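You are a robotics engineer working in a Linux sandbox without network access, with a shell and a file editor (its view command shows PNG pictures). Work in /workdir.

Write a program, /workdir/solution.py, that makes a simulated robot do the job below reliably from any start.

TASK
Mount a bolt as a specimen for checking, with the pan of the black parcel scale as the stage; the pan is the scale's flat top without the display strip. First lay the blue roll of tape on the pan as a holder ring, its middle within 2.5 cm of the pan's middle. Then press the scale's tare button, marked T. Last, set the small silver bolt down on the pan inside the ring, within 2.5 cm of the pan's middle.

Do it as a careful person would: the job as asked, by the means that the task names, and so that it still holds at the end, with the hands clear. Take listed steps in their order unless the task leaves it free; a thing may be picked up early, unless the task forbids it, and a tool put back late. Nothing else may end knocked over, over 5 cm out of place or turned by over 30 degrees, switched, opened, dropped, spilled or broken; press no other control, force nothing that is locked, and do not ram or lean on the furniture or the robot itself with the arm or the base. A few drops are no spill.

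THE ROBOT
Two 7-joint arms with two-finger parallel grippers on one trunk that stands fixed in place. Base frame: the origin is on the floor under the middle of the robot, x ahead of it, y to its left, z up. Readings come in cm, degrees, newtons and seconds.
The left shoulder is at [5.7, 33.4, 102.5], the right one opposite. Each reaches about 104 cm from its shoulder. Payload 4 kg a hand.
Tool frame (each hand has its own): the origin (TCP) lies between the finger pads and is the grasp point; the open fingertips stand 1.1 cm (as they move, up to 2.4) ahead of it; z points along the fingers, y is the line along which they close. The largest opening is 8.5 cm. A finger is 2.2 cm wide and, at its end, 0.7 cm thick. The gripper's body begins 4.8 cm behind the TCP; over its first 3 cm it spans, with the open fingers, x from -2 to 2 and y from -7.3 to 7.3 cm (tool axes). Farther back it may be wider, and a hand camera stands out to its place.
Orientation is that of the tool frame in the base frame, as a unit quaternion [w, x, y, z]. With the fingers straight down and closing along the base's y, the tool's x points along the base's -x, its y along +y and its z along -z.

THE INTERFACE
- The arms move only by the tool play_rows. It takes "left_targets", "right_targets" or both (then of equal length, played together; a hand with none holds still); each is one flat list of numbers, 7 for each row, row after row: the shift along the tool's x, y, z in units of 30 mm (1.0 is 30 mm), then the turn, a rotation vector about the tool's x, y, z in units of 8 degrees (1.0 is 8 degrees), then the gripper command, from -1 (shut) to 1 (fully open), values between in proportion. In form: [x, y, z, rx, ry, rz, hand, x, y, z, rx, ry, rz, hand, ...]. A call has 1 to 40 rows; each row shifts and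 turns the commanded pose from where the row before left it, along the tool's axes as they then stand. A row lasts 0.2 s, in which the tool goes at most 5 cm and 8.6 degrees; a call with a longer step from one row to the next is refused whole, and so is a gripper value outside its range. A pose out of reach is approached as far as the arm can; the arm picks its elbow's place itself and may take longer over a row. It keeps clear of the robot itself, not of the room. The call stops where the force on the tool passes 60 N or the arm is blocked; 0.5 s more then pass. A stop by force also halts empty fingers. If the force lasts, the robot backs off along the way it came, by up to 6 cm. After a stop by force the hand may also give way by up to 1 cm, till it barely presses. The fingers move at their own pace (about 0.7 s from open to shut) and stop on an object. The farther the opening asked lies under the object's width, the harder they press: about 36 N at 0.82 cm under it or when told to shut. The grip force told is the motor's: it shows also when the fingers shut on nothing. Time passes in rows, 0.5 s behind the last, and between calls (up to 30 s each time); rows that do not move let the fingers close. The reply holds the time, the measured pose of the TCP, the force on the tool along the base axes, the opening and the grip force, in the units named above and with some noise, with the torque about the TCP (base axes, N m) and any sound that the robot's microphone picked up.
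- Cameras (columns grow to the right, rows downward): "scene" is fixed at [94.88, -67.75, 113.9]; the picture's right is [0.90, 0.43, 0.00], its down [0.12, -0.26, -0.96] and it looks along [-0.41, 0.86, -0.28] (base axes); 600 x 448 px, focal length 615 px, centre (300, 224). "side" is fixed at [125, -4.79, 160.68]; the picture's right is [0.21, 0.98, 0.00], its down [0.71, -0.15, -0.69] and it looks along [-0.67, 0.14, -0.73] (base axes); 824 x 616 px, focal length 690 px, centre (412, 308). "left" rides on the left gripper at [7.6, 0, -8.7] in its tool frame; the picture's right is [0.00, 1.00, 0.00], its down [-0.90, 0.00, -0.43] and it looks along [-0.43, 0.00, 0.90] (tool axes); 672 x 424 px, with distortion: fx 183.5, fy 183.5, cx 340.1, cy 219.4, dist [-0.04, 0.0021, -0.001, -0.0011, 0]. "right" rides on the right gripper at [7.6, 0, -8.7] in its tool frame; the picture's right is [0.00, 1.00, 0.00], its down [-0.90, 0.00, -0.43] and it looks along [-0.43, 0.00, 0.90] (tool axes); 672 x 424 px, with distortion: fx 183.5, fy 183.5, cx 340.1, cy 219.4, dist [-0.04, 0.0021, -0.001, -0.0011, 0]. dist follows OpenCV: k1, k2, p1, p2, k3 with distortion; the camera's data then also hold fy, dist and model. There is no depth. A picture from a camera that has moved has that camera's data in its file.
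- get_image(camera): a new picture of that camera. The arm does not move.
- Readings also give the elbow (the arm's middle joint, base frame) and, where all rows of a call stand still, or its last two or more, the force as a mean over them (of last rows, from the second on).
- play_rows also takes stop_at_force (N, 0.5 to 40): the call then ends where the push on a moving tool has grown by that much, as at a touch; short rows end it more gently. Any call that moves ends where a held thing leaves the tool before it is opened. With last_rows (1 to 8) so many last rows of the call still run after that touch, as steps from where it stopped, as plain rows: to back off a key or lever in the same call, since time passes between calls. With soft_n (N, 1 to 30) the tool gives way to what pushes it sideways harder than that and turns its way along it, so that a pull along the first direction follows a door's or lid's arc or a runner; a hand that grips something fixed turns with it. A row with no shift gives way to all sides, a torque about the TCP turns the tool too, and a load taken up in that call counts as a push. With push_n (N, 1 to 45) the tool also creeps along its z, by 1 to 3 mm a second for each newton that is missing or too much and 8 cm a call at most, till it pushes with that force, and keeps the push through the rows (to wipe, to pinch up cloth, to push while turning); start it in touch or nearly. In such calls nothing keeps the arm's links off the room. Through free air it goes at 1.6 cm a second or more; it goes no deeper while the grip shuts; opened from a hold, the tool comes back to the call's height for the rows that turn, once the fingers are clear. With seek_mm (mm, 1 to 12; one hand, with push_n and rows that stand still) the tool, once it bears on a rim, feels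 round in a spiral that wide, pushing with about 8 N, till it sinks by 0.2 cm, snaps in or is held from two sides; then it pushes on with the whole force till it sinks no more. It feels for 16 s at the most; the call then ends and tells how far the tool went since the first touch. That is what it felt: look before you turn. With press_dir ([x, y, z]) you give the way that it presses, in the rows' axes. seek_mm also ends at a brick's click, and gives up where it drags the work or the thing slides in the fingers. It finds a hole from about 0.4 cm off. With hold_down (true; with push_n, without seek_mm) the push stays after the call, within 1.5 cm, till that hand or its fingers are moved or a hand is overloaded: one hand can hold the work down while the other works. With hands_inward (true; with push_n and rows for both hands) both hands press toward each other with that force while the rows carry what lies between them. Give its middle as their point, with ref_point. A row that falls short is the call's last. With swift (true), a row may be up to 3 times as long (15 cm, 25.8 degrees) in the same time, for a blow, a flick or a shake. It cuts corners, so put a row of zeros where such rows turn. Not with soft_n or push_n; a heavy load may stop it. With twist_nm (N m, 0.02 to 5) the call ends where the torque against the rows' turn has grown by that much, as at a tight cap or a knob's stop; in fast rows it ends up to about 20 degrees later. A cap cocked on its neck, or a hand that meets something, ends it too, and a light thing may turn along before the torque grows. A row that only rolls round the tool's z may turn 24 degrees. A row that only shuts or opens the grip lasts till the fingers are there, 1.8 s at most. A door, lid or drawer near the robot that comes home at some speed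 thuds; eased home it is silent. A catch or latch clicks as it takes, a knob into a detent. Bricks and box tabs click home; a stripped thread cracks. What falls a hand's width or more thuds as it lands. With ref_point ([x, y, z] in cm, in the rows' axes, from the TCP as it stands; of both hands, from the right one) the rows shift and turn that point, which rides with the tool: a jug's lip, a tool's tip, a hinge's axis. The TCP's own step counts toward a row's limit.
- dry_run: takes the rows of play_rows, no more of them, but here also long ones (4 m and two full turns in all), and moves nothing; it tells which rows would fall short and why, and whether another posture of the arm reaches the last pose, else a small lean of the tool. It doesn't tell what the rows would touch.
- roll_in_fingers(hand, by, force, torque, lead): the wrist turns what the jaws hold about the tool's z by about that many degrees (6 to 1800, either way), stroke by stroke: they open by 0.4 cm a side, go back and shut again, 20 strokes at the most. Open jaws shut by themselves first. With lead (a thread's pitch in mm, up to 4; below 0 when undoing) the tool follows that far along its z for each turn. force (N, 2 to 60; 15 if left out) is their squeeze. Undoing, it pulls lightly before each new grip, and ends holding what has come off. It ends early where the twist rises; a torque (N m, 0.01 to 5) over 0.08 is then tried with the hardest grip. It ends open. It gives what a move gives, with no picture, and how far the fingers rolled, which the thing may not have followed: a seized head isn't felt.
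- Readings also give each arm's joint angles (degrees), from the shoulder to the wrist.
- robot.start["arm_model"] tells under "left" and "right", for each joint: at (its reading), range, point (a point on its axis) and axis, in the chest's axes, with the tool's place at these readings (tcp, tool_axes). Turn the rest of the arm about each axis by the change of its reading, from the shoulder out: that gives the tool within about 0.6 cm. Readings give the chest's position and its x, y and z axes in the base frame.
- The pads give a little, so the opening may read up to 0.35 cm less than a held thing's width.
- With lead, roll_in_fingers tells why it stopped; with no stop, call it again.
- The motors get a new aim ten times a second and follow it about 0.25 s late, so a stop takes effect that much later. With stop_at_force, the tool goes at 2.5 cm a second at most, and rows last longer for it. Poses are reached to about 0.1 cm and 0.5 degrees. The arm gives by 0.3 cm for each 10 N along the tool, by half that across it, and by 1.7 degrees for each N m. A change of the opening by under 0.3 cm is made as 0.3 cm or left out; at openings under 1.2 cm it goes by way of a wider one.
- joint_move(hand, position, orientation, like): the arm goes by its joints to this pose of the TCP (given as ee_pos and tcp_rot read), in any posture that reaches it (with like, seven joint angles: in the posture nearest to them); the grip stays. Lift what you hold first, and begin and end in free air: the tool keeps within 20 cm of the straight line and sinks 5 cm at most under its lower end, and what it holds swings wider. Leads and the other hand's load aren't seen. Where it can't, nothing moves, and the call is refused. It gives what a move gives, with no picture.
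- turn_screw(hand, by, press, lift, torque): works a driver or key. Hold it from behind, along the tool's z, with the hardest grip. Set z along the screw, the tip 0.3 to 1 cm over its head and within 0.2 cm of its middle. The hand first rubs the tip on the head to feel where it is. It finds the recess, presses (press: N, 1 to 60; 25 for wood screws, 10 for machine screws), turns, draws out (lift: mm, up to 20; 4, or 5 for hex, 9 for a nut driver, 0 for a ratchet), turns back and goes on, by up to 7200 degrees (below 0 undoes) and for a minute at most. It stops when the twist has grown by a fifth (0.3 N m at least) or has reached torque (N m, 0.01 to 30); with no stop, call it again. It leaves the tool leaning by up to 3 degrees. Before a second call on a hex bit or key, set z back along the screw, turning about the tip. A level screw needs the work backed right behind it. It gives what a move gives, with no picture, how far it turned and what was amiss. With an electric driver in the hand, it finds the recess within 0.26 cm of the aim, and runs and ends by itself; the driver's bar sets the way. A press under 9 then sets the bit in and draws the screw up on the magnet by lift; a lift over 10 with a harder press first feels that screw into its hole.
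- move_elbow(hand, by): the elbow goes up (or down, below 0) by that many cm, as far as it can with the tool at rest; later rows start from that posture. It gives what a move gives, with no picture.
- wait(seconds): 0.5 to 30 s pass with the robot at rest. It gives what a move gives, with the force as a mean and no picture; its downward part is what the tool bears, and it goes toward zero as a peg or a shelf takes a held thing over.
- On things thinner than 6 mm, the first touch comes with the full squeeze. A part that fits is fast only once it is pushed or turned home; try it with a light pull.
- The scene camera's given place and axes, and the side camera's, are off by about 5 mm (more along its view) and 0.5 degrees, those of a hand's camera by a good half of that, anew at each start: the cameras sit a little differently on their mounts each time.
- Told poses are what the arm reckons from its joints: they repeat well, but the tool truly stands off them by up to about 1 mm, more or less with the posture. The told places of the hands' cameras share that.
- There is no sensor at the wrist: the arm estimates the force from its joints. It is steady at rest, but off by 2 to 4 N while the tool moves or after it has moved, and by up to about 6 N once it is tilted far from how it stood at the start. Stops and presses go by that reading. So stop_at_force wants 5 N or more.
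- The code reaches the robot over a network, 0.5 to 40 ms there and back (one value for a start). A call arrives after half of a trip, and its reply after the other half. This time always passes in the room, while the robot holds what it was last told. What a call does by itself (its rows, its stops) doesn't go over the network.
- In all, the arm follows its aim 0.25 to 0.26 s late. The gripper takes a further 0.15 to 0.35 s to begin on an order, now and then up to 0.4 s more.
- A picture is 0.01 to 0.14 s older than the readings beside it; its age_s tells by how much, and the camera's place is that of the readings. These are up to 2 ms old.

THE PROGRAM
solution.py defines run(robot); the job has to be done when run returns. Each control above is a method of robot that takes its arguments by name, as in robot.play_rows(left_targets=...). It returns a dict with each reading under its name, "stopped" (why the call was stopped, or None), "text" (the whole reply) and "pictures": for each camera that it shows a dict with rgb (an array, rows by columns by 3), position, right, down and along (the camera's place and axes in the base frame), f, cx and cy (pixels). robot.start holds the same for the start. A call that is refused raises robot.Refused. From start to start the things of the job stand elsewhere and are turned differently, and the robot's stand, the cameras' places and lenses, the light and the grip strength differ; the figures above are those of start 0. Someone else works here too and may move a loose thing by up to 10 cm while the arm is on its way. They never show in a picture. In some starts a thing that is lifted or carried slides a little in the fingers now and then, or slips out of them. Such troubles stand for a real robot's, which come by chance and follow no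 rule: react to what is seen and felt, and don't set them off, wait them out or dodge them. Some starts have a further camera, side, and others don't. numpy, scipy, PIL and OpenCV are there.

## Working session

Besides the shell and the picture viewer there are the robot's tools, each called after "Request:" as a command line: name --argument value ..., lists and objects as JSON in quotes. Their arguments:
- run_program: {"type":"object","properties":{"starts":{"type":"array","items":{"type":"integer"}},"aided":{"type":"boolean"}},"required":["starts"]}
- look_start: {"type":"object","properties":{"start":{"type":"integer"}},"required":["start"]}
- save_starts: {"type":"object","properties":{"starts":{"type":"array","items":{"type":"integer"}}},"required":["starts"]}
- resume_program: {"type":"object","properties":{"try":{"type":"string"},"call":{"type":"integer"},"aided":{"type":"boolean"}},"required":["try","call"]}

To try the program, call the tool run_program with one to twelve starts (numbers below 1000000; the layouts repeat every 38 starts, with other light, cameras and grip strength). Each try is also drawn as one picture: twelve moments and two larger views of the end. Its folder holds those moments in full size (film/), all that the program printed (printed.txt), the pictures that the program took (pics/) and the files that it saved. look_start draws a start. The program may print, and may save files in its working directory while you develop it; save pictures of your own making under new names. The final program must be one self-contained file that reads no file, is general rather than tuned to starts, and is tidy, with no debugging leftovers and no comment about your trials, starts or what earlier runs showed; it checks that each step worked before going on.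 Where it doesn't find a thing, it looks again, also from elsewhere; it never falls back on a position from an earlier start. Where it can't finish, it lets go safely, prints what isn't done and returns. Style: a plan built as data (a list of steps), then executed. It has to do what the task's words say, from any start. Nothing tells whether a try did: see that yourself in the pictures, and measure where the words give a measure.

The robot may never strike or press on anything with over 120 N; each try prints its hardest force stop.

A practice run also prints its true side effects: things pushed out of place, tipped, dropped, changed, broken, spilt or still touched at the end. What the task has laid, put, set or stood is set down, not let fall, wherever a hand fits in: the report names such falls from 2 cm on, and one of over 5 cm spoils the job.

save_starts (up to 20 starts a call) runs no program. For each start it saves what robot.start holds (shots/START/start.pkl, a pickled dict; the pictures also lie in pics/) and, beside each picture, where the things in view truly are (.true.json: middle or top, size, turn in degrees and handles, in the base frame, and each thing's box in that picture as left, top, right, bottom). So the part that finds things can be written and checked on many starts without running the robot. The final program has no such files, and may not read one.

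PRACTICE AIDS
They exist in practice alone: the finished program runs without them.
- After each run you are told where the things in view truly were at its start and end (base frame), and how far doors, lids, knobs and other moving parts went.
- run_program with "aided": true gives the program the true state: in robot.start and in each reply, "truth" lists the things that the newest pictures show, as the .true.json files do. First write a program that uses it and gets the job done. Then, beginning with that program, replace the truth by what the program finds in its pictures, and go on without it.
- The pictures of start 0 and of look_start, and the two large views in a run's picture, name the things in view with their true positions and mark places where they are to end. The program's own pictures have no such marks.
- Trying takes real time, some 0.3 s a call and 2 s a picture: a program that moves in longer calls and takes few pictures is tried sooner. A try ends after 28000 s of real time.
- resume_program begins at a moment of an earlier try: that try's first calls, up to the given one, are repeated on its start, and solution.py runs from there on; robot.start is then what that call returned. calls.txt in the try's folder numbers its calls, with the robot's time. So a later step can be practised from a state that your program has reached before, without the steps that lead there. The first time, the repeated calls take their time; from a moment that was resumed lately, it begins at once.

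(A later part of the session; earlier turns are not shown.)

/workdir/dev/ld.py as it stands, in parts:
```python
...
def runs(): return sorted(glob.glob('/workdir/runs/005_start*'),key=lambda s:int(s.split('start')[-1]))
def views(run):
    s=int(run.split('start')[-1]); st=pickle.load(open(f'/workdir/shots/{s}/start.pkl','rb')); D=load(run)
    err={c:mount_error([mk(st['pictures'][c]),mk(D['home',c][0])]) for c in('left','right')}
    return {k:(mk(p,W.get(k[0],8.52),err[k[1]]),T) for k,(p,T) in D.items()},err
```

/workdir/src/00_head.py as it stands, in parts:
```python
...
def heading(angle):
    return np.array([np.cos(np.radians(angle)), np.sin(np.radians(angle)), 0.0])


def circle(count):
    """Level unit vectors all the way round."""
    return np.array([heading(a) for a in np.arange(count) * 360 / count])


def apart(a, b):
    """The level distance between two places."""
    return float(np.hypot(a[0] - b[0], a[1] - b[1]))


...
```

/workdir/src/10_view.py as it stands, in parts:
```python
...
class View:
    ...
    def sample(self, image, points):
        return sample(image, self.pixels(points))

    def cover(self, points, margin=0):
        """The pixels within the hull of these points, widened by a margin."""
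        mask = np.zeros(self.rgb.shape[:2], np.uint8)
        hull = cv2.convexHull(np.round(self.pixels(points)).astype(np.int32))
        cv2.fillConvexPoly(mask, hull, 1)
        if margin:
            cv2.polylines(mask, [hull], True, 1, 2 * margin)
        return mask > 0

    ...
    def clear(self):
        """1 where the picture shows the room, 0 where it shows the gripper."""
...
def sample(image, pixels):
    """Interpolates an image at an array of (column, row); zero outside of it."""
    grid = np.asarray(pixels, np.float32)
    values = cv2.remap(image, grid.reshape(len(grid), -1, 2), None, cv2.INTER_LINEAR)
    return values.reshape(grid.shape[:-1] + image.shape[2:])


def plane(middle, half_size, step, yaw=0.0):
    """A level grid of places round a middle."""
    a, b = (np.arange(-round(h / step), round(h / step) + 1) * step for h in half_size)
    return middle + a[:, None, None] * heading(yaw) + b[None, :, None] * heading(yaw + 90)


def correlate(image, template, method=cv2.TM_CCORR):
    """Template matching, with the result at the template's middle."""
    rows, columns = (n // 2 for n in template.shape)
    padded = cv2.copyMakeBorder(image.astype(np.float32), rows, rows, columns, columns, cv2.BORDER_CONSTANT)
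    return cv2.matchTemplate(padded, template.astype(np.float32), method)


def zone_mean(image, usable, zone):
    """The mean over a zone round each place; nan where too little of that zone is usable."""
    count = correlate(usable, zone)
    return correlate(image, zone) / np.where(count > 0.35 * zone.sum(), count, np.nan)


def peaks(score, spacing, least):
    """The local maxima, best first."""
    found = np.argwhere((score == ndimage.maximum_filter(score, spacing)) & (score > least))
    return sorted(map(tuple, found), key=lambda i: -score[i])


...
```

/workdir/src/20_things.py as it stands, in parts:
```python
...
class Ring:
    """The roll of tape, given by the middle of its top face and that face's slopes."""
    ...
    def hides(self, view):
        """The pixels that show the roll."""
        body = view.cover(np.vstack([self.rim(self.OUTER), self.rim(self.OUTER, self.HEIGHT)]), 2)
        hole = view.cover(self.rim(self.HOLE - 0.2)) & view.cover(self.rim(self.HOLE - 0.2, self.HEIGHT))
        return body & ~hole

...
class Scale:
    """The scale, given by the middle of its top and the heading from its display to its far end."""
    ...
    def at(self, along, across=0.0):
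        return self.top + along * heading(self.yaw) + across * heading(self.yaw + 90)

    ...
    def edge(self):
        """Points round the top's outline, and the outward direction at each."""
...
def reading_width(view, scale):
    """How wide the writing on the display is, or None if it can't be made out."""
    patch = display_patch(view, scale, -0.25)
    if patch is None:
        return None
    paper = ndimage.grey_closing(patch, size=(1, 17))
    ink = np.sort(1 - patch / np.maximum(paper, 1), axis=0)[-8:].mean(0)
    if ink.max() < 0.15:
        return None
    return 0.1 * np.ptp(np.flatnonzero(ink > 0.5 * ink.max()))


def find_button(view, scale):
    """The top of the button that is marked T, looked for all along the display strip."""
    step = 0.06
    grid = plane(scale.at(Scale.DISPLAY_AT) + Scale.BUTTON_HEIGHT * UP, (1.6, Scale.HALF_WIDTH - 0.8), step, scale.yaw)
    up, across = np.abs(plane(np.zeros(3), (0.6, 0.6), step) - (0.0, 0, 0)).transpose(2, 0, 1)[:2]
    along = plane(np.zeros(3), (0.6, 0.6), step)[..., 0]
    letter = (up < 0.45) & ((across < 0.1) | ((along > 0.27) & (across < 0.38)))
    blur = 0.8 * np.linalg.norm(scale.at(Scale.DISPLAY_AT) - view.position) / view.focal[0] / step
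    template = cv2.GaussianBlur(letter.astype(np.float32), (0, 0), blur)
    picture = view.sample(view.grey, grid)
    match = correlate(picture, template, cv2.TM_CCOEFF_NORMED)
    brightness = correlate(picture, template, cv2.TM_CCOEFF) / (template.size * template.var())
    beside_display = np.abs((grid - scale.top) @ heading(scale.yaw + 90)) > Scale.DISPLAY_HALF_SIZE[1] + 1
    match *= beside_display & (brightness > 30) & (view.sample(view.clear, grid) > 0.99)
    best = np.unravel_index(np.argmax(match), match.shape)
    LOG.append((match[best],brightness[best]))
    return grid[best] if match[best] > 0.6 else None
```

View /workdir/v/o.png

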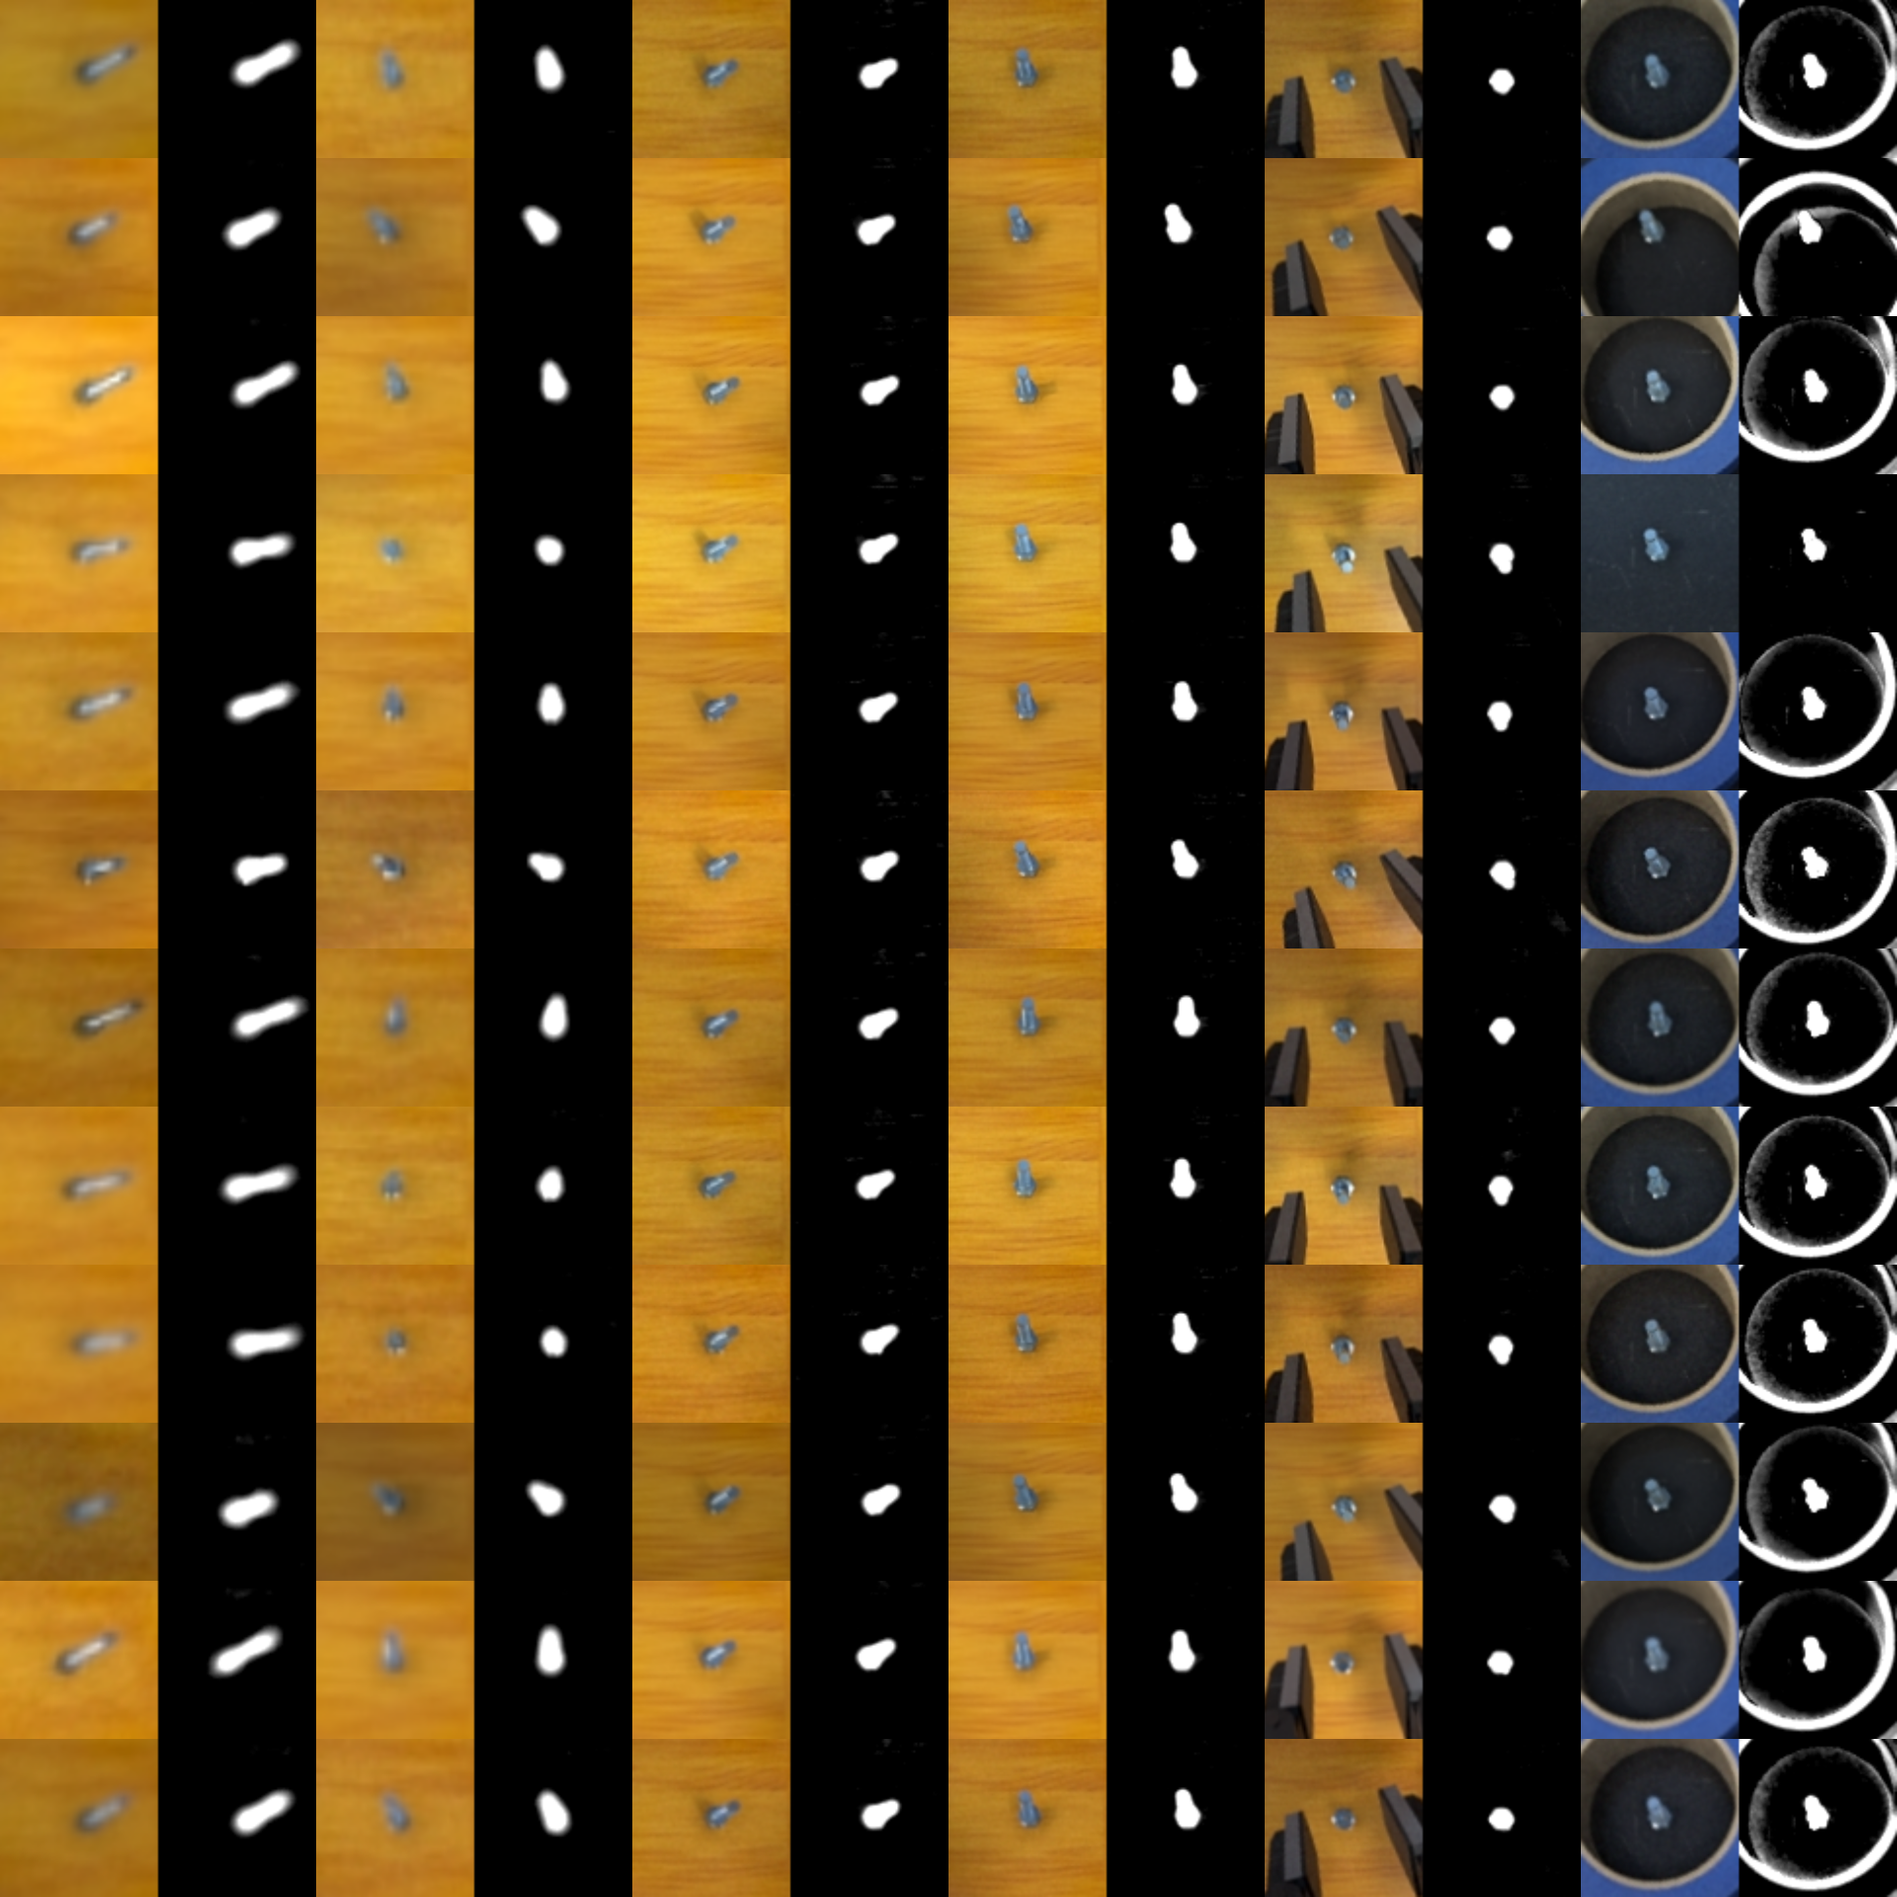

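```bash
cd /workdir && cat > src/30_bolt.py <<'EOF'


# ---------------------------------------------------------------- the bolt

@dataclass
class Bolt:
    """The bolt, given by the place under its middle. It stands on its head, or lies toward a heading."""
    place: np.ndarray
    lying: float = None

    LENGTH, HEAD_LENGTH, HEAD_RADIUS, SHAFT_RADIUS = 2.0, 0.4, 0.55, 0.3

    def parts(self):
        """Points round the head and round the shaft."""
        start, axes = self.place, np.eye(3)
        if self.lying is not None:
            start = self.place - heading(self.lying) * self.LENGTH / 2 + self.HEAD_RADIUS * UP
            axes = Rotation.from_euler("yz", [97, self.lying], degrees=True).as_matrix()
        return [start + np.vstack([circle(12) * radius + end * UP for end in ends]) @ axes.T
                for radius, ends in ((self.HEAD_RADIUS, (0, self.HEAD_LENGTH)),
                                     (self.SHAFT_RADIUS, (self.HEAD_LENGTH, self.LENGTH)))]

    def depth(self, points):
        radius, height = (self.HEAD_RADIUS, self.LENGTH) if self.lying is None else (1.1, 1.1)
        offset = points - self.place
        return np.minimum(radius - np.hypot(offset[:, 0], offset[:, 1]), height - offset[:, 2])

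    def silhouette(self, view, half_size, step):
        """What a view shows of the bolt, laid on a level grid round its place."""
        middle = round(half_size / step)
        image = np.zeros((2 * middle + 1,) * 2, np.uint8)
        for points in self.parts():
            sight = points - view.position
            shadow = view.position + sight * (self.place[2] - view.position[2]) / sight[:, 2:]
            cells = (shadow - self.place)[:, 1::-1] / step + middle
            cv2.fillConvexPoly(image, cv2.convexHull(np.round(16 * cells).astype(np.int32)), 1, shift=4)
        return cv2.GaussianBlur(image.astype(np.float32), (0, 0), view.grain(self.place) / step)


def bare_surfaces(view, scale, ring):
    """The table and the pan: the level of each, and the pixels that show it with nothing else to be expected."""
    free = (view.clear > 0) & ~ring.hides(view) if ring else view.clear > 0
    rim, away = scale.edge()
    table = free & ~view.cover(np.vstack([rim, rim - Scale.HEIGHT * UP]), 2)
    pan = free & view.cover(rim - 0.4 * away)
    for along, half_size in ((Scale.DISPLAY_AT, (1.4, Scale.HALF_WIDTH)), (Scale.LOGO_AT, Scale.LOGO_HALF_SIZE)):
        pan &= ~view.cover(plane(scale.at(along), half_size, 0.2, scale.yaw).reshape(-1, 3), 2)
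    return [(scale.table, table.astype(np.float32)), (scale.top[2], pan.astype(np.float32))]


def oddness(view, bare, grid, step):
    """How much each place differs from the surface round it (0 to 1), where that can be told, and that surface's tint."""
    colours = view.sample(view.rgb, grid)
    usable = view.sample(bare, grid) > 0.99
    chequer = 255 * (np.indices(usable.shape).sum(0) % 2)  # as many light as dark: no pull on the median
    filled = np.where(usable[..., None], colours, chequer[..., None]).astype(np.uint8)
    ground = cv2.medianBlur(filled, 2 * round(1.7 / step) + 1).astype(np.float32)
    tint, ground_tint = ((c[..., 0] - c[..., 2]) / (c[..., 0] + c[..., 2] + 40) for c in (colours, ground))
    odd = np.hypot((tint - ground_tint) / 0.5, (colours - ground).mean(-1) / (ground.mean(-1) + 15))
    return np.clip(1.15 * odd - 0.15, 0, 1) * usable, usable.astype(np.float32), ground_tint


def fit_bolt(view, bare, near):
    """The pose whose silhouette best explains the speck near this place, and how well it does."""
    step, half_size = 0.08, 3.0
    grid = plane(near, (4.4, 4.4), step)
    odd, usable, _ = oddness(view, bare, grid, step)
    surroundings = np.linalg.norm(plane(np.zeros(3), (half_size, half_size), step), axis=-1) < 2.2
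    best_score, best = 0.0, None
    for lying in [None, *np.arange(0.0, 360.0, 15.0)]:
        shape = Bolt(near, lying).silhouette(view, half_size, step)
        shared = correlate(odd, shape)
        expected = np.maximum(correlate(usable, shape ** 2), 0.8 * (shape ** 2).sum())
        present = np.maximum(correlate(odd ** 2, surroundings | (shape > 0.1)), 0.3 * expected)
        score = shared / np.sqrt(expected * present) * (np.linalg.norm(grid - near, axis=-1) < 2.2)
        if score.max() > best_score:
            best_score, best = score.max(), Bolt(grid[np.unravel_index(np.argmax(score), score.shape)], lying)
    return best_score, best


def find_bolt(views, scale, ring, middle=REACH_MIDDLE, half_size=REACH_HALF_SIZE):
    """Searches an area of the table and the pan for the speck that is most like the bolt."""
    step = 0.2
    radius = np.linalg.norm(plane(np.zeros(3), (2.6, 2.6), step), axis=-1)
    fits = []
    for view in views:
        for level, bare in bare_surfaces(view, scale, ring):
            grid = plane(np.array([*middle[:2], level]), half_size, step)
            odd, usable, ground_tint = oddness(view, bare, grid, step)
            speck = np.nan_to_num(correlate(odd, radius < 0.55) / (radius < 0.55).sum()
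                                  - 2 * zone_mean(odd, usable + 1e-3, (1.6 < radius) & (radius < 2.6)))
            if level == scale.table:
                speck *= ground_tint > WOOD_TINT
            fits += [fit_bolt(view, bare, grid[i]) for i in peaks(speck, 15, 0.2)[:5]]
    LOG.append(sorted(fits,key=lambda f:-f[0]))
    score, bolt = max(fits, key=lambda fit: fit[0], default=(0.0, None))
    return bolt if score > 0.75 else None
EOF
python - <<'EOF'
p='/workdir/src/10_view.py'; s=open(p).read()
s=s.replace('''    def cover(self''','''    def grain(self, point):
        """The size of a pixel at this place."""
        return np.linalg.norm(point - self.position) / self.focal[0]

    def cover(self''')
open(p,'w').write(s)
p='/workdir/src/20_things.py'; s=open(p).read()
s=s.replace("blur = 0.8 * np.linalg.norm(scale.at(Scale.DISPLAY_AT) - view.position) / view.focal[0] / step","blur = 0.8 * view.grain(scale.at(Scale.DISPLAY_AT)) / step")
s=s.replace("size=(1, 17))",'size=(1, 17), mode="nearest")')
open(p,'w').write(s)
EOF
cat > dev/t7.py <<'EOF'
LOG=[]
exec(open('/workdir/dev/ld.py').read())
import time
np.set_printoptions(suppress=True,linewidth=200,precision=2)
for run in runs():
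    V,err=views(run); print(run[-7:])
    for (tag,cam),(v,T) in V.items():
        if tag in('boltlift','boltover','tapeover','tapelift','btn','tape2') or 'parcel scale pan' not in T: continue
        sc=Scale(np.array(T['parcel scale pan']['top'])-[1.8,0,0],0); r=Ring(np.array(T['masking tape']['centre'])+[0,0,1.27],np.zeros(2)) if 'masking tape' in T else None
        t0=time.time(); LOG.clear(); b=find_bolt([v],sc,r); dt=time.time()-t0
        c=np.array(T['bolt']['centre'])-[0,0,1] if 'bolt' in T else np.zeros(3)
        print('  ',tag.ljust(8),cam[0],'%.1fs'%dt,' | '.join('%.2f %s %s'%(s,(q.place-c).round(2),q.lying) for s,q in LOG[0][:3]))
EOF
python dev/t7.py
```

```text
_start0
   home     l 0.3s 0.96 [ 0.28 -0.44  0.  ] None | 0.89 [13.88 61.44  0.  ] 285.0 | 0.89 [13.72 40.12  0.  ] 105.0
   home     r 0.3s 0.98 [0.08 0.12 0.  ] None | 0.86 [21.88 -4.8   0.  ] 45.0 | 0.86 [14.84 -5.16  0.  ] 105.0
   tapeview l 0.3s 0.97 [ 0.12 -0.6   0.  ] None | 0.90 [14.8   3.84  0.  ] 255.0 | 0.86 [13.44 40.08  0.  ] 105.0
   tapeset  l 0.3s 0.98 [ 0.   -0.16  0.  ] None | 0.92 [15.08 -4.56  0.  ] 270.0 | 0.82 [14.68  4.44  0.  ] 45.0
   btn4     r 0.3s 0.98 [ 0.04 -0.04  0.  ] None | 0.89 [-15.56  13.4    0.  ] 270.0 | 0.84 [14.52  4.12  0.  ] 255.0
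   bolt     r 0.3s 0.98 [0.04 0.   0.  ] None | 0.90 [ 16.08 -18.6    0.  ] 90.0 | 0.88 [  8.76 -23.04   0.  ] 0.0
   bolt2    r 0.3s 0.99 [0. 0. 0.] None | 0.82 [14.52  3.64  0.  ] 255.0 | 0.82 [14.88 -4.72  0.  ] 120.0
   boltset  r 0.3s 0.97 [0.04 0.1  0.  ] None | 0.87 [ 14.4  -12.98  -1.8 ] 285.0 | 0.84 [  7.8  -12.98  -1.8 ] 255.0
_start1
   home     l 0.4s 0.98 [ 0.4 -0.6  0. ] 300.0 | 0.89 [13.8  39.96  0.  ] 105.0 | 0.86 [14.72  4.76  0.  ] 45.0
   home     r 0.3s 0.98 [0.28 0.36 0.  ] None | 0.95 [26.52  6.12  0.  ] 195.0 | 0.88 [15.32 -5.24  0.  ] 120.0
   tapeview l 0.3s 0.97 [-0.08 -0.2   0.  ] None | 0.91 [ 0.08 -0.84  0.  ] 285.0 | 0.87 [-15.52  52.56   0.  ] 90.0
   tapeset  l 0.3s 0.97 [ 0.16 -0.72  0.  ] 285.0 | 0.89 [-15.68  23.24   0.  ] 75.0 | 0.87 [16.88 31.92  0.  ] 15.0
   btn4     r 0.3s 0.98 [0.16 0.04 0.  ] None | 0.84 [21.48  4.2   0.  ] 285.0 | 0.84 [14.84  4.16  0.  ] 255.0
   bolt     r 0.3s 0.98 [0.16 0.24 0.  ] None | 0.89 [16.36 -9.92  0.  ] 270.0 | 0.88 [  8.76 -23.     0.  ] 0.0
   bolt2    r 0.4s 0.99 [0.   0.12 0.  ] None | 0.83 [14.72  3.76  0.  ] 255.0 | 0.82 [15.08 -4.68  0.  ] 120.0
   boltset  r 0.4s 0.95 [0.16 0.32 0.  ] None | 0.94 [ 6.8 23.6 -1.8] 90.0 | 0.86 [ 14.52 -12.68  -1.8 ] 285.0
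_start2
   home     l 0.3s 0.95 [ 0.08 -0.36  0.  ] None | 0.89 [13.64 39.96  0.  ] 105.0 | 0.81 [15.4 -5.4  0. ] 330.0
   home     r 0.3s 0.98 [ 0.2  -0.16  0.  ] None | 0.94 [26.32  5.2   0.  ] 210.0 | 0.83 [15.28  4.16  0.  ] 30.0
   tapeview l 0.3s 0.97 [ 0.   -0.48  0.  ] None | 0.89 [14.92 -3.72  0.  ] 105.0 | 0.84 [13.56 39.8   0.  ] 105.0
   tapeset  l 0.3s 0.98 [ 0.   -0.28  0.  ] None | 0.90 [-15.64  22.96   0.  ] 270.0 | 0.88 [15.16 -5.44  0.  ] 285.0
   btn4     r 0.3s 0.97 [ 0.04 -0.08  0.  ] None | 0.90 [-15.52  13.68   0.  ] 270.0 | 0.82 [14.6   3.92  0.  ] 255.0
   bolt     r 0.3s 0.98 [0.04 0.   0.  ] None | 0.87 [  8.72 -23.08   0.  ] 0.0 | 0.86 [ 15.92 -17.     0.  ] 90.0
   bolt2    r 0.3s 0.98 [0. 0. 0.] None | 0.82 [14.6   3.48  0.  ] 255.0 | 0.79 [14.96 -4.88  0.  ] 120.0
   boltset  r 0.3s 0.95 [0.14 0.02 0.  ] None | 0.86 [ 14.5  -13.26  -1.8 ] 285.0 | 0.83 [  7.98 -13.02  -1.8 ] 240.0
_start7
   home     l 0.3s 0.97 [ 0.2  -0.88  0.  ] 285.0 | 0.94 [13.76 39.68  0.  ] None | 0.85 [15.48 -5.2   0.  ] 315.0
   home     r 0.3s 0.99 [0.04 0.12 0.  ] None | 0.91 [26.08  5.52  0.  ] 210.0 | 0.90 [14.76  4.16  0.  ] None
   tapeview l 0.3s 0.96 [ 0.12 -0.4   0.  ] None | 0.91 [ 0.28 -1.04  0.  ] 285.0 | 0.84 [-15.76  30.88   0.  ] 75.0
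   tapeset  l 0.3s 0.97 [ 0.   -0.08  0.  ] None | 0.93 [-15.76  27.24   0.  ] 75.0 | 0.90 [-15.48  36.28   0.  ] 90.0
   btn4     r 0.3s 0.98 [ 0.04 -0.04  0.  ] None | 0.89 [-15.68   7.32   0.  ] 285.0 | 0.82 [14.52  4.04  0.  ] 255.0
   bolt     r 0.3s 0.98 [0.04 0.04 0.  ] None | 0.91 [-15.52 -17.28   0.  ] 270.0 | 0.86 [-15.68  -2.6    0.  ] 285.0
   bolt2    r 0.4s 0.97 [-0.04  0.    0.  ] None | 0.84 [  8.64 -22.72   0.  ] 15.0 | 0.81 [14.52  3.56  0.  ] 255.0
   boltset  r 0.3s 0.94 [0.12 0.1  0.  ] None | 0.91 [ 18.88 -14.1   -1.8 ] 105.0 | 0.86 [ 14.32 -13.06  -1.8 ] 285.0
start11
   home     l 0.4s 0.96 [ 0.32 -0.84  0.  ] 285.0 | 0.90 [14.08 39.64  0.  ] 330.0 | 0.88 [13.6  61.36  0.  ] 270.0
   home     r 0.3s 0.99 [0.04 0.08 0.  ] None | 0.93 [26.72  5.44  0.  ] 0.0 | 0.85 [14.52  3.72  0.  ] 255.0
   tapeview l 0.3s 0.97 [ 0.   -0.08  0.  ] None | 0.90 [16.2  27.92  0.  ] 270.0 | 0.89 [16.36 32.32  0.  ] 15.0
   tapeset  l 0.3s 0.97 [ 0.   -0.16  0.  ] None | 0.93 [-15.84  27.96   0.  ] 90.0 | 0.89 [14.6   3.76  0.  ] 270.0
   btn4     r 0.3s 0.98 [ 0.   -0.04  0.  ] None | 0.86 [-15.68   9.72   0.  ] 90.0 | 0.83 [14.44  3.96  0.  ] 255.0
   bolt     r 0.3s 0.98 [0.04 0.   0.  ] None | 0.88 [-15.64 -13.08   0.  ] 270.0 | 0.82 [  8.52 -22.76   0.  ] 15.0
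   bolt2    r 0.4s 0.97 [0.04 0.08 0.  ] None | 0.91 [ 0.32 19.64  1.8 ] 270.0 | 0.81 [14.68  3.64  0.  ] 255.0
   boltset  r 0.3s 0.95 [0.04 0.14 0.  ] None | 0.90 [-22.48  -6.02  -1.8 ] 285.0 | 0.85 [ 14.2  -12.86  -1.8 ] 285.0
start15
   home     l 0.3s 0.97 [ 0.08 -0.96  0.  ] 285.0 | 0.91 [26.04  4.76  0.  ] 105.0 | 0.87 [14.92  4.28  0.  ] 30.0
   home     r 0.3s 0.98 [0.   0.04 0.  ] None | 0.91 [26.52  5.6   0.  ] 0.0 | 0.87 [15.   -5.52  0.  ] 120.0
   tapeview l 0.3s 0.96 [-0.08 -0.52  0.  ] None | 0.90 [ 0.08 -1.24  0.  ] 285.0 | 0.88 [-15.56  52.24   0.  ] 90.0
   tapeset  l 0.3s 0.96 [ 0.08 -0.92  0.  ] 285.0 | 0.94 [-15.68  13.56   0.  ] 285.0 | 0.91 [-15.68  24.08   0.  ] 75.0
   btn4     r 0.3s 0.98 [ 0.   -0.12  0.  ] None | 0.84 [20.96  3.8   0.  ] 285.0 | 0.83 [14.44  3.84  0.  ] 255.0
   bolt     r 0.3s 0.97 [ 0.04 -0.08  0.  ] None | 0.96 [ 15.96 -18.92   0.  ] 105.0 | 0.87 [  8.2  -23.12   0.  ] 0.0
   bolt2    r 0.3s 0.98 [-0.04  0.    0.  ] None | 0.82 [14.6   3.52  0.  ] 255.0 | 0.79 [14.84 -4.8   0.  ] 120.0
   boltset  r 0.3s 0.94 [ 0.04 -0.04  0.  ] None | 0.86 [ 18.84 -12.2   -1.8 ] 240.0 | 0.85 [ 14.28 -13.16  -1.8 ] 285.0
start17
   home     l 0.3s 0.89 [13.56 40.2   0.  ] 105.0 | 0.87 [13.88 61.32  0.  ] 270.0 | 0.87 [21.12  4.28  0.  ] 285.0
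   home     r 0.3s 0.99 [0.08 0.   0.  ] None | 0.87 [14.44  3.88  0.  ] 255.0 | 0.87 [15.32 -5.76  0.  ] 330.0
   tapeview l 0.3s 0.97 [-0.08 -0.48  0.  ] None | 0.90 [-15.64  26.44   0.  ] 270.0 | 0.85 [13.52 39.92  0.  ] 105.0
   tapeset  l 0.3s 0.97 [-0.08 -0.2   0.  ] None | 0.83 [14.76  4.52  0.  ] 30.0 | 0.81 [15.48 -5.24  0.  ] 330.0
   btn4     r 0.3s 0.97 [ 0.   -0.04  0.  ] None | 0.95 [-15.64 -18.2    0.  ] 270.0 | 0.83 [14.32  3.96  0.  ] 255.0
   bolt     r 0.3s 0.98 [ 0.04 -0.08  0.  ] None | 0.85 [-15.52 -11.88   0.  ] 270.0 | 0.76 [-14.72 -21.8    0.  ] 135.0
   bolt2    r 0.3s 0.97 [0.04 0.   0.  ] None | 0.86 [2.04 8.92 1.8 ] 315.0 | 0.82 [14.6   3.44  0.  ] 255.0
   boltset  r 0.3s 0.97 [ 0.06 -0.06  0.  ] None | 0.87 [ 6.78 22.82 -1.8 ] 90.0 | 0.86 [ 14.14 -13.18  -1.8 ] 285.0
start21
   home     l 0.5s 0.96 [27.2  -3.08  0.  ] 0.0 | 0.94 [-15.8   36.28   0.  ] 270.0 | 0.90 [13.48 40.12  0.  ] None
   home     r 0.3s 0.99 [-0.16  0.2   0.  ] None | 0.91 [26.16  5.36  0.  ] 345.0 | 0.87 [14.8  -5.24  0.  ] None
   tapeview l 0.3s 0.97 [-0.16  0.2   0.  ] None | 0.86 [ 0.08 -0.84  0.  ] 285.0 | 0.86 [13.24 40.    0.  ] 105.0
   tapeset  l 0.3s 0.97 [-0.08  0.16  0.  ] None | 0.85 [-15.76  31.16   0.  ] 90.0 | 0.82 [13.36 39.68  0.  ] 105.0
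   btn4     r 0.3s 0.97 [-0.16  0.16  0.  ] None | 0.89 [-15.76   9.76   0.  ] 285.0 | 0.83 [14.12  4.12  0.  ] 255.0
   bolt     r 0.3s 0.97 [-0.16  0.12  0.  ] None | 0.88 [-15.64 -10.8    0.  ] 270.0 | 0.86 [ -5.36 -22.6    0.  ] 180.0
   bolt2    r 0.4s 0.97 [0.04 0.08 0.  ] None | 0.91 [ 0.24 19.48  1.8 ] 270.0 | 0.81 [2.84 8.96 1.8 ] 300.0
   boltset  r 0.3s 0.95 [-0.18  0.08  0.  ] None | 0.86 [-22.58  -4.72  -1.8 ] 285.0 | 0.82 [  7.42 -12.68  -1.8 ] 240.0
start27
   home     l 0.3s 0.97 [ 0.08 -0.96  0.  ] 285.0 | 0.96 [27.44 -4.44  0.  ] 270.0 | 0.93 [13.88 39.84  0.  ] None
   home     r 0.3s 0.99 [ 0.   -0.08  0.  ] None | 0.91 [14.76  4.12  0.  ] None | 0.90 [26.64  5.24  0.  ] 345.0
   tapeview l 0.3s 0.96 [-0.08 -0.4   0.  ] None | 0.95 [-15.76  73.68   0.  ] 90.0 | 0.88 [13.48 40.8   0.  ] 90.0
   tapeset  l 0.3s 0.97 [-0.08 -0.12  0.  ] None | 0.92 [-15.68  28.76   0.  ] 75.0 | 0.92 [-15.36  39.72   0.  ] 90.0
   btn4     r 0.3s 0.97 [-0.04 -0.08  0.  ] None | 0.89 [-15.8    8.28   0.  ] 285.0 | 0.83 [14.56  3.88  0.  ] 255.0
   bolt     r 0.3s 0.97 [0.04 0.   0.  ] None | 0.88 [-15.72 -14.16   0.  ] 270.0 | 0.83 [-15.84  -0.6    0.  ] 90.0
   bolt2    r 0.4s 0.97 [-0.04  0.08  0.  ] None | 0.93 [ 0.36 19.2   1.8 ] 270.0 | 0.81 [14.6   3.56  0.  ] 255.0
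   boltset  r 0.3s 0.95 [0.04 0.04 0.  ] None | 0.94 [ 19.68 -18.6   -1.8 ] 105.0 | 0.85 [ 14.24 -13.08  -1.8 ] 285.0
start28
   home     l 0.4s 0.99 [-0.4 -0.4  0. ] 285.0 | 0.91 [13.68 39.52  0.  ] None | 0.89 [13.92 61.44  0.  ] 120.0
   home     r 0.3s 0.99 [-0.08  0.04  0.  ] None | 0.94 [26.68  5.68  0.  ] 0.0 | 0.88 [14.92 -5.52  0.  ] 120.0
   tapeview l 0.3s 0.98 [-0.68 -0.08  0.  ] None | 0.91 [-0.52 -0.84  0.  ] 285.0 | 0.88 [-15.8   36.28   0.  ] 75.0
   tapeset  l 0.3s 0.98 [-0.32 -0.64  0.  ] 285.0 | 0.95 [-15.88  13.44   0.  ] 285.0 | 0.93 [-15.8   23.64   0.  ] 75.0
   btn4     r 0.3s 0.98 [-0.08 -0.16  0.  ] None | 0.85 [20.96  3.8   0.  ] 285.0 | 0.84 [14.44  3.84  0.  ] 255.0
   bolt     r 0.3s 0.98 [-0.04  0.    0.  ] None | 0.91 [ 16.   -18.76   0.  ] 90.0 | 0.88 [  8.36 -23.2    0.  ] 0.0
   bolt2    r 0.3s 0.98 [-0.16 -0.04  0.  ] None | 0.83 [14.52  3.56  0.  ] 255.0 | 0.81 [14.76 -4.88  0.  ] 120.0
   boltset  r 0.3s 0.96 [ 0.04 -0.06  0.  ] None | 0.86 [ 18.92 -12.34  -1.8 ] 240.0 | 0.86 [ 14.32 -13.3   -1.8 ] 285.0
start33
   home     l 0.4s 0.94 [-0.24  0.68  0.  ] None | 0.90 [-0.56  9.72  1.8 ] 180.0 | 0.89 [13.64 39.92  0.  ] 330.0
   home     r 0.4s 0.99 [-0.12  0.12  0.  ] None | 0.95 [25.68  5.52  0.  ] 195.0 | 0.86 [14.44  4.56  0.  ] 30.0
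   tapeview l 0.4s 0.97 [ 0.12 -0.    0.  ] None | 0.87 [13.44 40.12  0.  ] 105.0 | 0.81 [13.6  61.12  0.  ] 270.0
   tapeset  l 0.3s 0.98 [ 0.2  -0.44  0.  ] 285.0 | 0.84 [15.32 -4.64  0.  ] 330.0 | 0.83 [14.48  4.84  0.  ] 45.0
   btn4     r 0.3s 0.98 [0.04 0.04 0.  ] None | 0.88 [-9.52  2.6   0.  ] 285.0 | 0.85 [-13.56  14.84   0.  ] 225.0
   bolt     r 0.3s 0.98 [-0.04  0.2   0.  ] None | 0.90 [13.   39.52  0.  ] 285.0 | 0.87 [16.72 -9.32  0.  ] 0.0
   bolt2    r 0.3s 0.99 [-0.12  0.08  0.  ] None | 0.83 [14.76 -4.76  0.  ] 120.0 | 0.82 [20.92  3.96  0.  ] 285.0
   boltset  r 0.3s 0.97 [-0.08  0.12  0.  ] None | 0.86 [ 18.76 -11.88  -1.8 ] 255.0 | 0.84 [  7.68 -12.72  -1.8 ] 240.0
start37
   home     l 0.4s 0.98 [ 0.16 -1.04  0.  ] 300.0 | 0.89 [13.32 39.84  0.  ] 90.0 | 0.88 [13.48 60.92  0.  ] 285.0
   home     r 0.4s 0.99 [-0.2  -0.24  0.  ] None | 0.94 [25.52  5.04  0.  ] 210.0 | 0.87 [14.52 -5.64  0.  ] 105.0
   tapeview l 0.3s 0.97 [-0.2  -0.48  0.  ] None | 0.89 [-15.64  62.76   0.  ] 90.0 | 0.87 [13.12 39.92  0.  ] 105.0
   tapeset  l 0.3s 0.98 [-0.2  -0.08  0.  ] None | 0.92 [14.6 -2.6  0. ] 90.0 | 0.83 [14.36  4.6   0.  ] 30.0
   btn4     r 0.3s 0.98 [-0.04 -0.16  0.  ] None | 0.92 [-15.64  12.88   0.  ] 270.0 | 0.84 [14.4   3.92  0.  ] 255.0
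   bolt     r 0.3s 0.98 [-0.04 -0.16  0.  ] None | 0.88 [  8.48 -23.16   0.  ] 0.0 | 0.85 [15.08 -5.72  0.  ] None
   bolt2    r 0.3s 0.99 [0. 0. 0.] None | 0.83 [14.52  3.48  0.  ] 255.0 | 0.82 [14.84 -4.88  0.  ] 120.0
   boltset  r 0.3s 0.97 [-0.06 -0.06  0.  ] None | 0.87 [ 14.1  -13.18  -1.8 ] 285.0 | 0.85 [  7.58 -13.02  -1.8 ] 240.0
```

```bash
cd /workdir && python - <<'EOF'
p='/workdir/src/30_bolt.py'; s=open(p).read()
a=s.index("def bare_surfaces"); b=s.index("def fit_bolt")
s=s[:a]+'''@dataclass
class Surface:
    """The table or the pan in one view: the pixels where it should show, and those that have its colour."""
    view: View
    level: float
    expected: np.ndarray
    plain: np.ndarray

    def oddness(self, grid, step):
        """How much each place differs from the plain surface round it (0 to 1), and where that can be told."""
        colours = self.view.sample(self.view.rgb, grid)
        usable, plain = (self.view.sample(mask.astype(np.float32), grid) > 0.99 for mask in (self.expected, self.plain))
        chequer = 255 * (np.indices(usable.shape).sum(0) % 2)  # as much light as dark: no pull on the median
        filled = np.where((usable & plain)[..., None], colours, chequer[..., None]).astype(np.uint8)
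        ground = cv2.medianBlur(filled, 2 * round(1.7 / step) + 1).astype(np.float32)
        tint, ground_tint = ((c[..., 0] - c[..., 2]) / (c[..., 0] + c[..., 2] + 40) for c in (colours, ground))
        odd = np.hypot((tint - ground_tint) / 0.5, (colours - ground).mean(-1) / (ground.mean(-1) + 15))
        odd[ground.min(-1) == ground.max(-1)] += ~plain[ground.min(-1) == ground.max(-1)]
        return np.clip(1.15 * odd - 0.15, 0, 1) * usable, usable.astype(np.float32)


def surfaces(view, scale, ring):
    free = (view.clear > 0) & ~ring.hides(view) if ring else view.clear > 0
    rim, away = scale.edge()
    table = free & ~view.cover(np.vstack([rim, rim - Scale.HEIGHT * UP]), 2)
    pan = free & view.cover(rim - 0.5 * away)
    for along, half_size in ((Scale.DISPLAY_AT, (1.4, Scale.HALF_WIDTH)), (Scale.LOGO_AT, Scale.LOGO_HALF_SIZE)):
        pan &= ~view.cover(plane(scale.at(along), half_size, 0.2, scale.yaw).reshape(-1, 3), 2)
    return [Surface(view, scale.table, table, view.tint > WOOD_TINT), Surface(view, scale.top[2], pan, pan)]


'''+s[b:]
s=s.replace("def fit_bolt(view, bare, near):","def fit_bolt(surface, near):").replace("odd, usable, _ = oddness(view, bare, grid, step)","odd, usable = surface.oddness(grid, step)").replace("silhouette(view, half_size, step)\n        shared","silhouette(surface.view, half_size, step)\n        shared")
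a=s.index("    for view in views:\n        for level, bare"); b=s.index("    LOG.append")
s=s[:a]+'''    for surface in (s for view in views for s in surfaces(view, scale, ring)):
        grid = plane(np.array([*middle[:2], surface.level]), half_size, step)
        odd, usable = surface.oddness(grid, step)
        spot, around = radius < 0.55, (1.6 < radius) & (radius < 2.6)
        speck = correlate(odd, spot) / spot.sum() - 2 * np.nan_to_num(zone_mean(odd, usable, around), nan=0.1)
        fits += [fit_bolt(surface, grid[i]) for i in peaks(speck, 15, 0.15)[:5]]
'''+s[b:]
s=s.replace("        odd[ground.min(-1) == ground.max(-1)] += ~plain[ground.min(-1) == ground.max(-1)]\n","        odd += cv2.dilate(plain.astype(np.uint8), np.ones((15, 15))) == 0\n")
s=s.replace("0.3 * expected)","0.4 * expected)")
open(p,'w').write(s)
EOF
python dev/t7.py | awk '{print}' > v/t7.txt; python - <<'EOF'
import re
tr=[];fa=[]
for l in open('/workdir/v/t7.txt'):
    if not l.startswith(' '): run=l.strip(); continue
    got=False
    for m in re.finditer(r'(\d\.\d\d) \[([^\]]*)\] (\S+)',l):
        p=[float(x) for x in m[2].split()]; s=float(m[1])
        if abs(p[0])<2 and abs(p[1])<2:
            if not got: tr.append((s,run,l[:14],p,m[3]))
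            got=True
        else: fa.append((s,run,l[:14],p,m[3]))
    if not got: print('miss',run,l.rstrip())
for t in sorted(tr)[:8]: print('T',t)
for t in sorted(fa)[::-1][:25]: print('F',t)
EOF
```

```text
miss start17    home     l 0.3s 0.71 [-39.56 -22.68   0.  ] 195.0 | 0.57 [-37.96  41.28   0.  ] 210.0 | 0.56 [-38.    69.64   0.  ] 345.0
miss start21    home     l 0.5s 0.71 [-29.6  -22.76   0.  ] 195.0 | 0.70 [15.   14.08  1.8 ] 75.0 | 0.65 [-0.32  9.68  1.8 ] 180.0
T (0.94, '_start7', '   boltset  r ', [0.12, 0.1, 0.0], 'None')
T (0.94, 'start15', '   boltset  r ', [0.04, -0.04, 0.0], 'None')
T (0.95, '_start1', '   boltset  r ', [0.16, 0.32, 0.0], 'None')
T (0.95, '_start2', '   boltset  r ', [0.14, 0.02, 0.0], 'None')
T (0.95, 'start11', '   boltset  r ', [0.04, 0.14, 0.0], 'None')
T (0.95, 'start21', '   boltset  r ', [-0.18, 0.08, 0.0], 'None')
T (0.95, 'start27', '   boltset  r ', [0.04, 0.04, 0.0], 'None')
T (0.95, 'start33', '   home     l ', [-0.2, 0.64, 0.0], 'None')
F (0.97, 'start28', '   tapeset  l ', [-15.44, 61.4, 0.0], '270.0')
F (0.97, 'start15', '   bolt     r ', [15.96, -18.92, 0.0], '105.0')
F (0.94, 'start11', '   tapeview l ', [-16.08, 75.24, 0.0], '285.0')
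F (0.94, '_start7', '   home     l ', [47.16, -22.68, 0.0], '0.0')
F (0.94, '_start2', '   tapeview l ', [-15.76, 71.28, 0.0], '285.0')
F (0.94, '_start1', '   boltset  r ', [6.8, 23.52, -1.8], '105.0')
F (0.93, 'start27', '   boltset  r ', [19.6, -18.28, -1.8], '105.0')
F (0.9, 'start11', '   tapeset  l ', [14.64, 3.76, 0.0], '270.0')
F (0.9, '_start1', '   boltset  r ', [29.96, -30.4, -1.8], '90.0')
F (0.89, 'start27', '   bolt2    r ', [0.28, 19.92, 1.8], '105.0')
F (0.89, '_start1', '   btn4     r ', [-7.76, 1.0, 0.0], '30.0')
F (0.87, 'start28', '   home     l ', [14.96, 13.48, 1.8], '90.0')
F (0.86, 'start33', '   home     l ', [-0.48, 9.76, 1.8], '195.0')
F (0.85, 'start27', '   boltset  r ', [2.4, -40.32, -1.8], '165.0')
F (0.85, 'start21', '   bolt2    r ', [0.24, 20.28, 1.8], '90.0')
F (0.85, 'start17', '   bolt2    r ', [0.92, 9.56, 1.8], '165.0')
F (0.84, 'start33', '   btn4     r ', [-13.84, 14.84, 0.0], '210.0')
F (0.83, 'start28', '   tapeview l ', [13.48, 51.04, 0.0], '270.0')
F (0.83, 'start17', '   tapeview l ', [-15.76, 35.52, 0.0], '270.0')
F (0.83, 'start11', '   bolt2    r ', [0.24, 20.52, 1.8], '90.0')
F (0.82, 'start17', '   boltset  r ', [-20.22, -39.74, -1.8], '180.0')
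F (0.82, 'start17', '   boltset  r ', [-20.26, -39.78, -1.8], '180.0')
F (0.81, 'start21', '   boltset  r ', [-19.66, -39.68, -1.8], '180.0')
F (0.81, 'start21', '   boltset  r ', [-19.86, -39.68, -1.8], '180.0')
F (0.8, '_start0', '   tapeset  l ', [-15.96, 19.4, 0.0], '270.0')
```

```bash
cd /workdir && python - <<'EOF'
p='/workdir/src/30_bolt.py'; s=open(p).read()
s=s.replace("        usable, plain = (self.view.sample(mask.astype(np.float32), grid) > 0.99 for mask in (self.expected, self.plain))\n",
"""        usable = self.view.sample(np.float32(~self.expected), grid) < 0.01
        plain = self.view.sample(np.float32(self.plain), grid) > 0.99
""")
open(p,'w').write(s)
EOF
cat > dev/t8.py <<'EOF'
LOG=[]
exec(open('/workdir/dev/ld.py').read())
tr=[];fa=[]
for run in runs():
    V,err=views(run)
    for (tag,cam),(v,T) in V.items():
        if tag in('boltlift','boltover','tapeover','tapelift','btn','tape2') or 'parcel scale pan' not in T: continue
        sc=Scale(np.array(T['parcel scale pan']['top'])-[1.8,0,0],0); r=Ring(np.array(T['masking tape']['centre'])+[0,0,1.27],np.zeros(2)) if 'masking tape' in T else None
        LOG.clear(); b=find_bolt([v],sc,r)
        c=np.array(T['bolt']['centre'])-[0,0,1] if 'bolt' in T else np.zeros(3); got=0
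        for s,q in LOG[0]:
            if q is None: continue
            if apart(q.place,c)<2: got=max(got,s)
            elif s>0.7:
                g=plane(q.place,(4,4),0.08)[::-1,::-1]; S=[x for x in surfaces(v,sc,r) if abs(x.level-q.place[2])<.01][0]; o,u=S.oddness(g,0.08)
                im=np.hstack([v.sample(v.rgb,g)[:,:,::-1],np.dstack([o*255+(1-u)*120,o*255,o*255])]).astype(np.uint8).copy()
                cv2.putText(im,'%.2f %s %s'%(s,run.split('start')[-1],tag+cam[0]),(2,12),0,0.4,(0,255,255)); fa.append((s,im))
        tr.append((round(got,2),run[-7:],tag,cam))
print(sorted(tr)[:10]); fa=[f[1] for f in sorted(fa,key=lambda f:-f[0])[:30]]
while len(fa)%6: fa.append(fa[0]*0)
cv2.imwrite('v/o.png',cv2.resize(np.vstack([np.hstack(fa[i:i+6]) for i in range(0,len(fa),6)]),None,fx=1.5,fy=1.5))
EOF
python dev/t8.py
```

```text
[(0, 'start17', 'home', 'left'), (0, 'start21', 'home', 'left'), (0, 'start27', 'tapeview', 'left'), (np.float32(0.94), '_start7', 'boltset', 'right'), (np.float32(0.94), 'start15', 'boltset', 'right'), (np.float32(0.95), '_start1', 'boltset', 'right'), (np.float32(0.95), '_start2', 'boltset', 'right'), (np.float32(0.95), 'start11', 'boltset', 'right'), (np.float32(0.95), 'start21', 'boltset', 'right'), (np.float32(0.95), 'start27', 'boltset', 'right')]
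```

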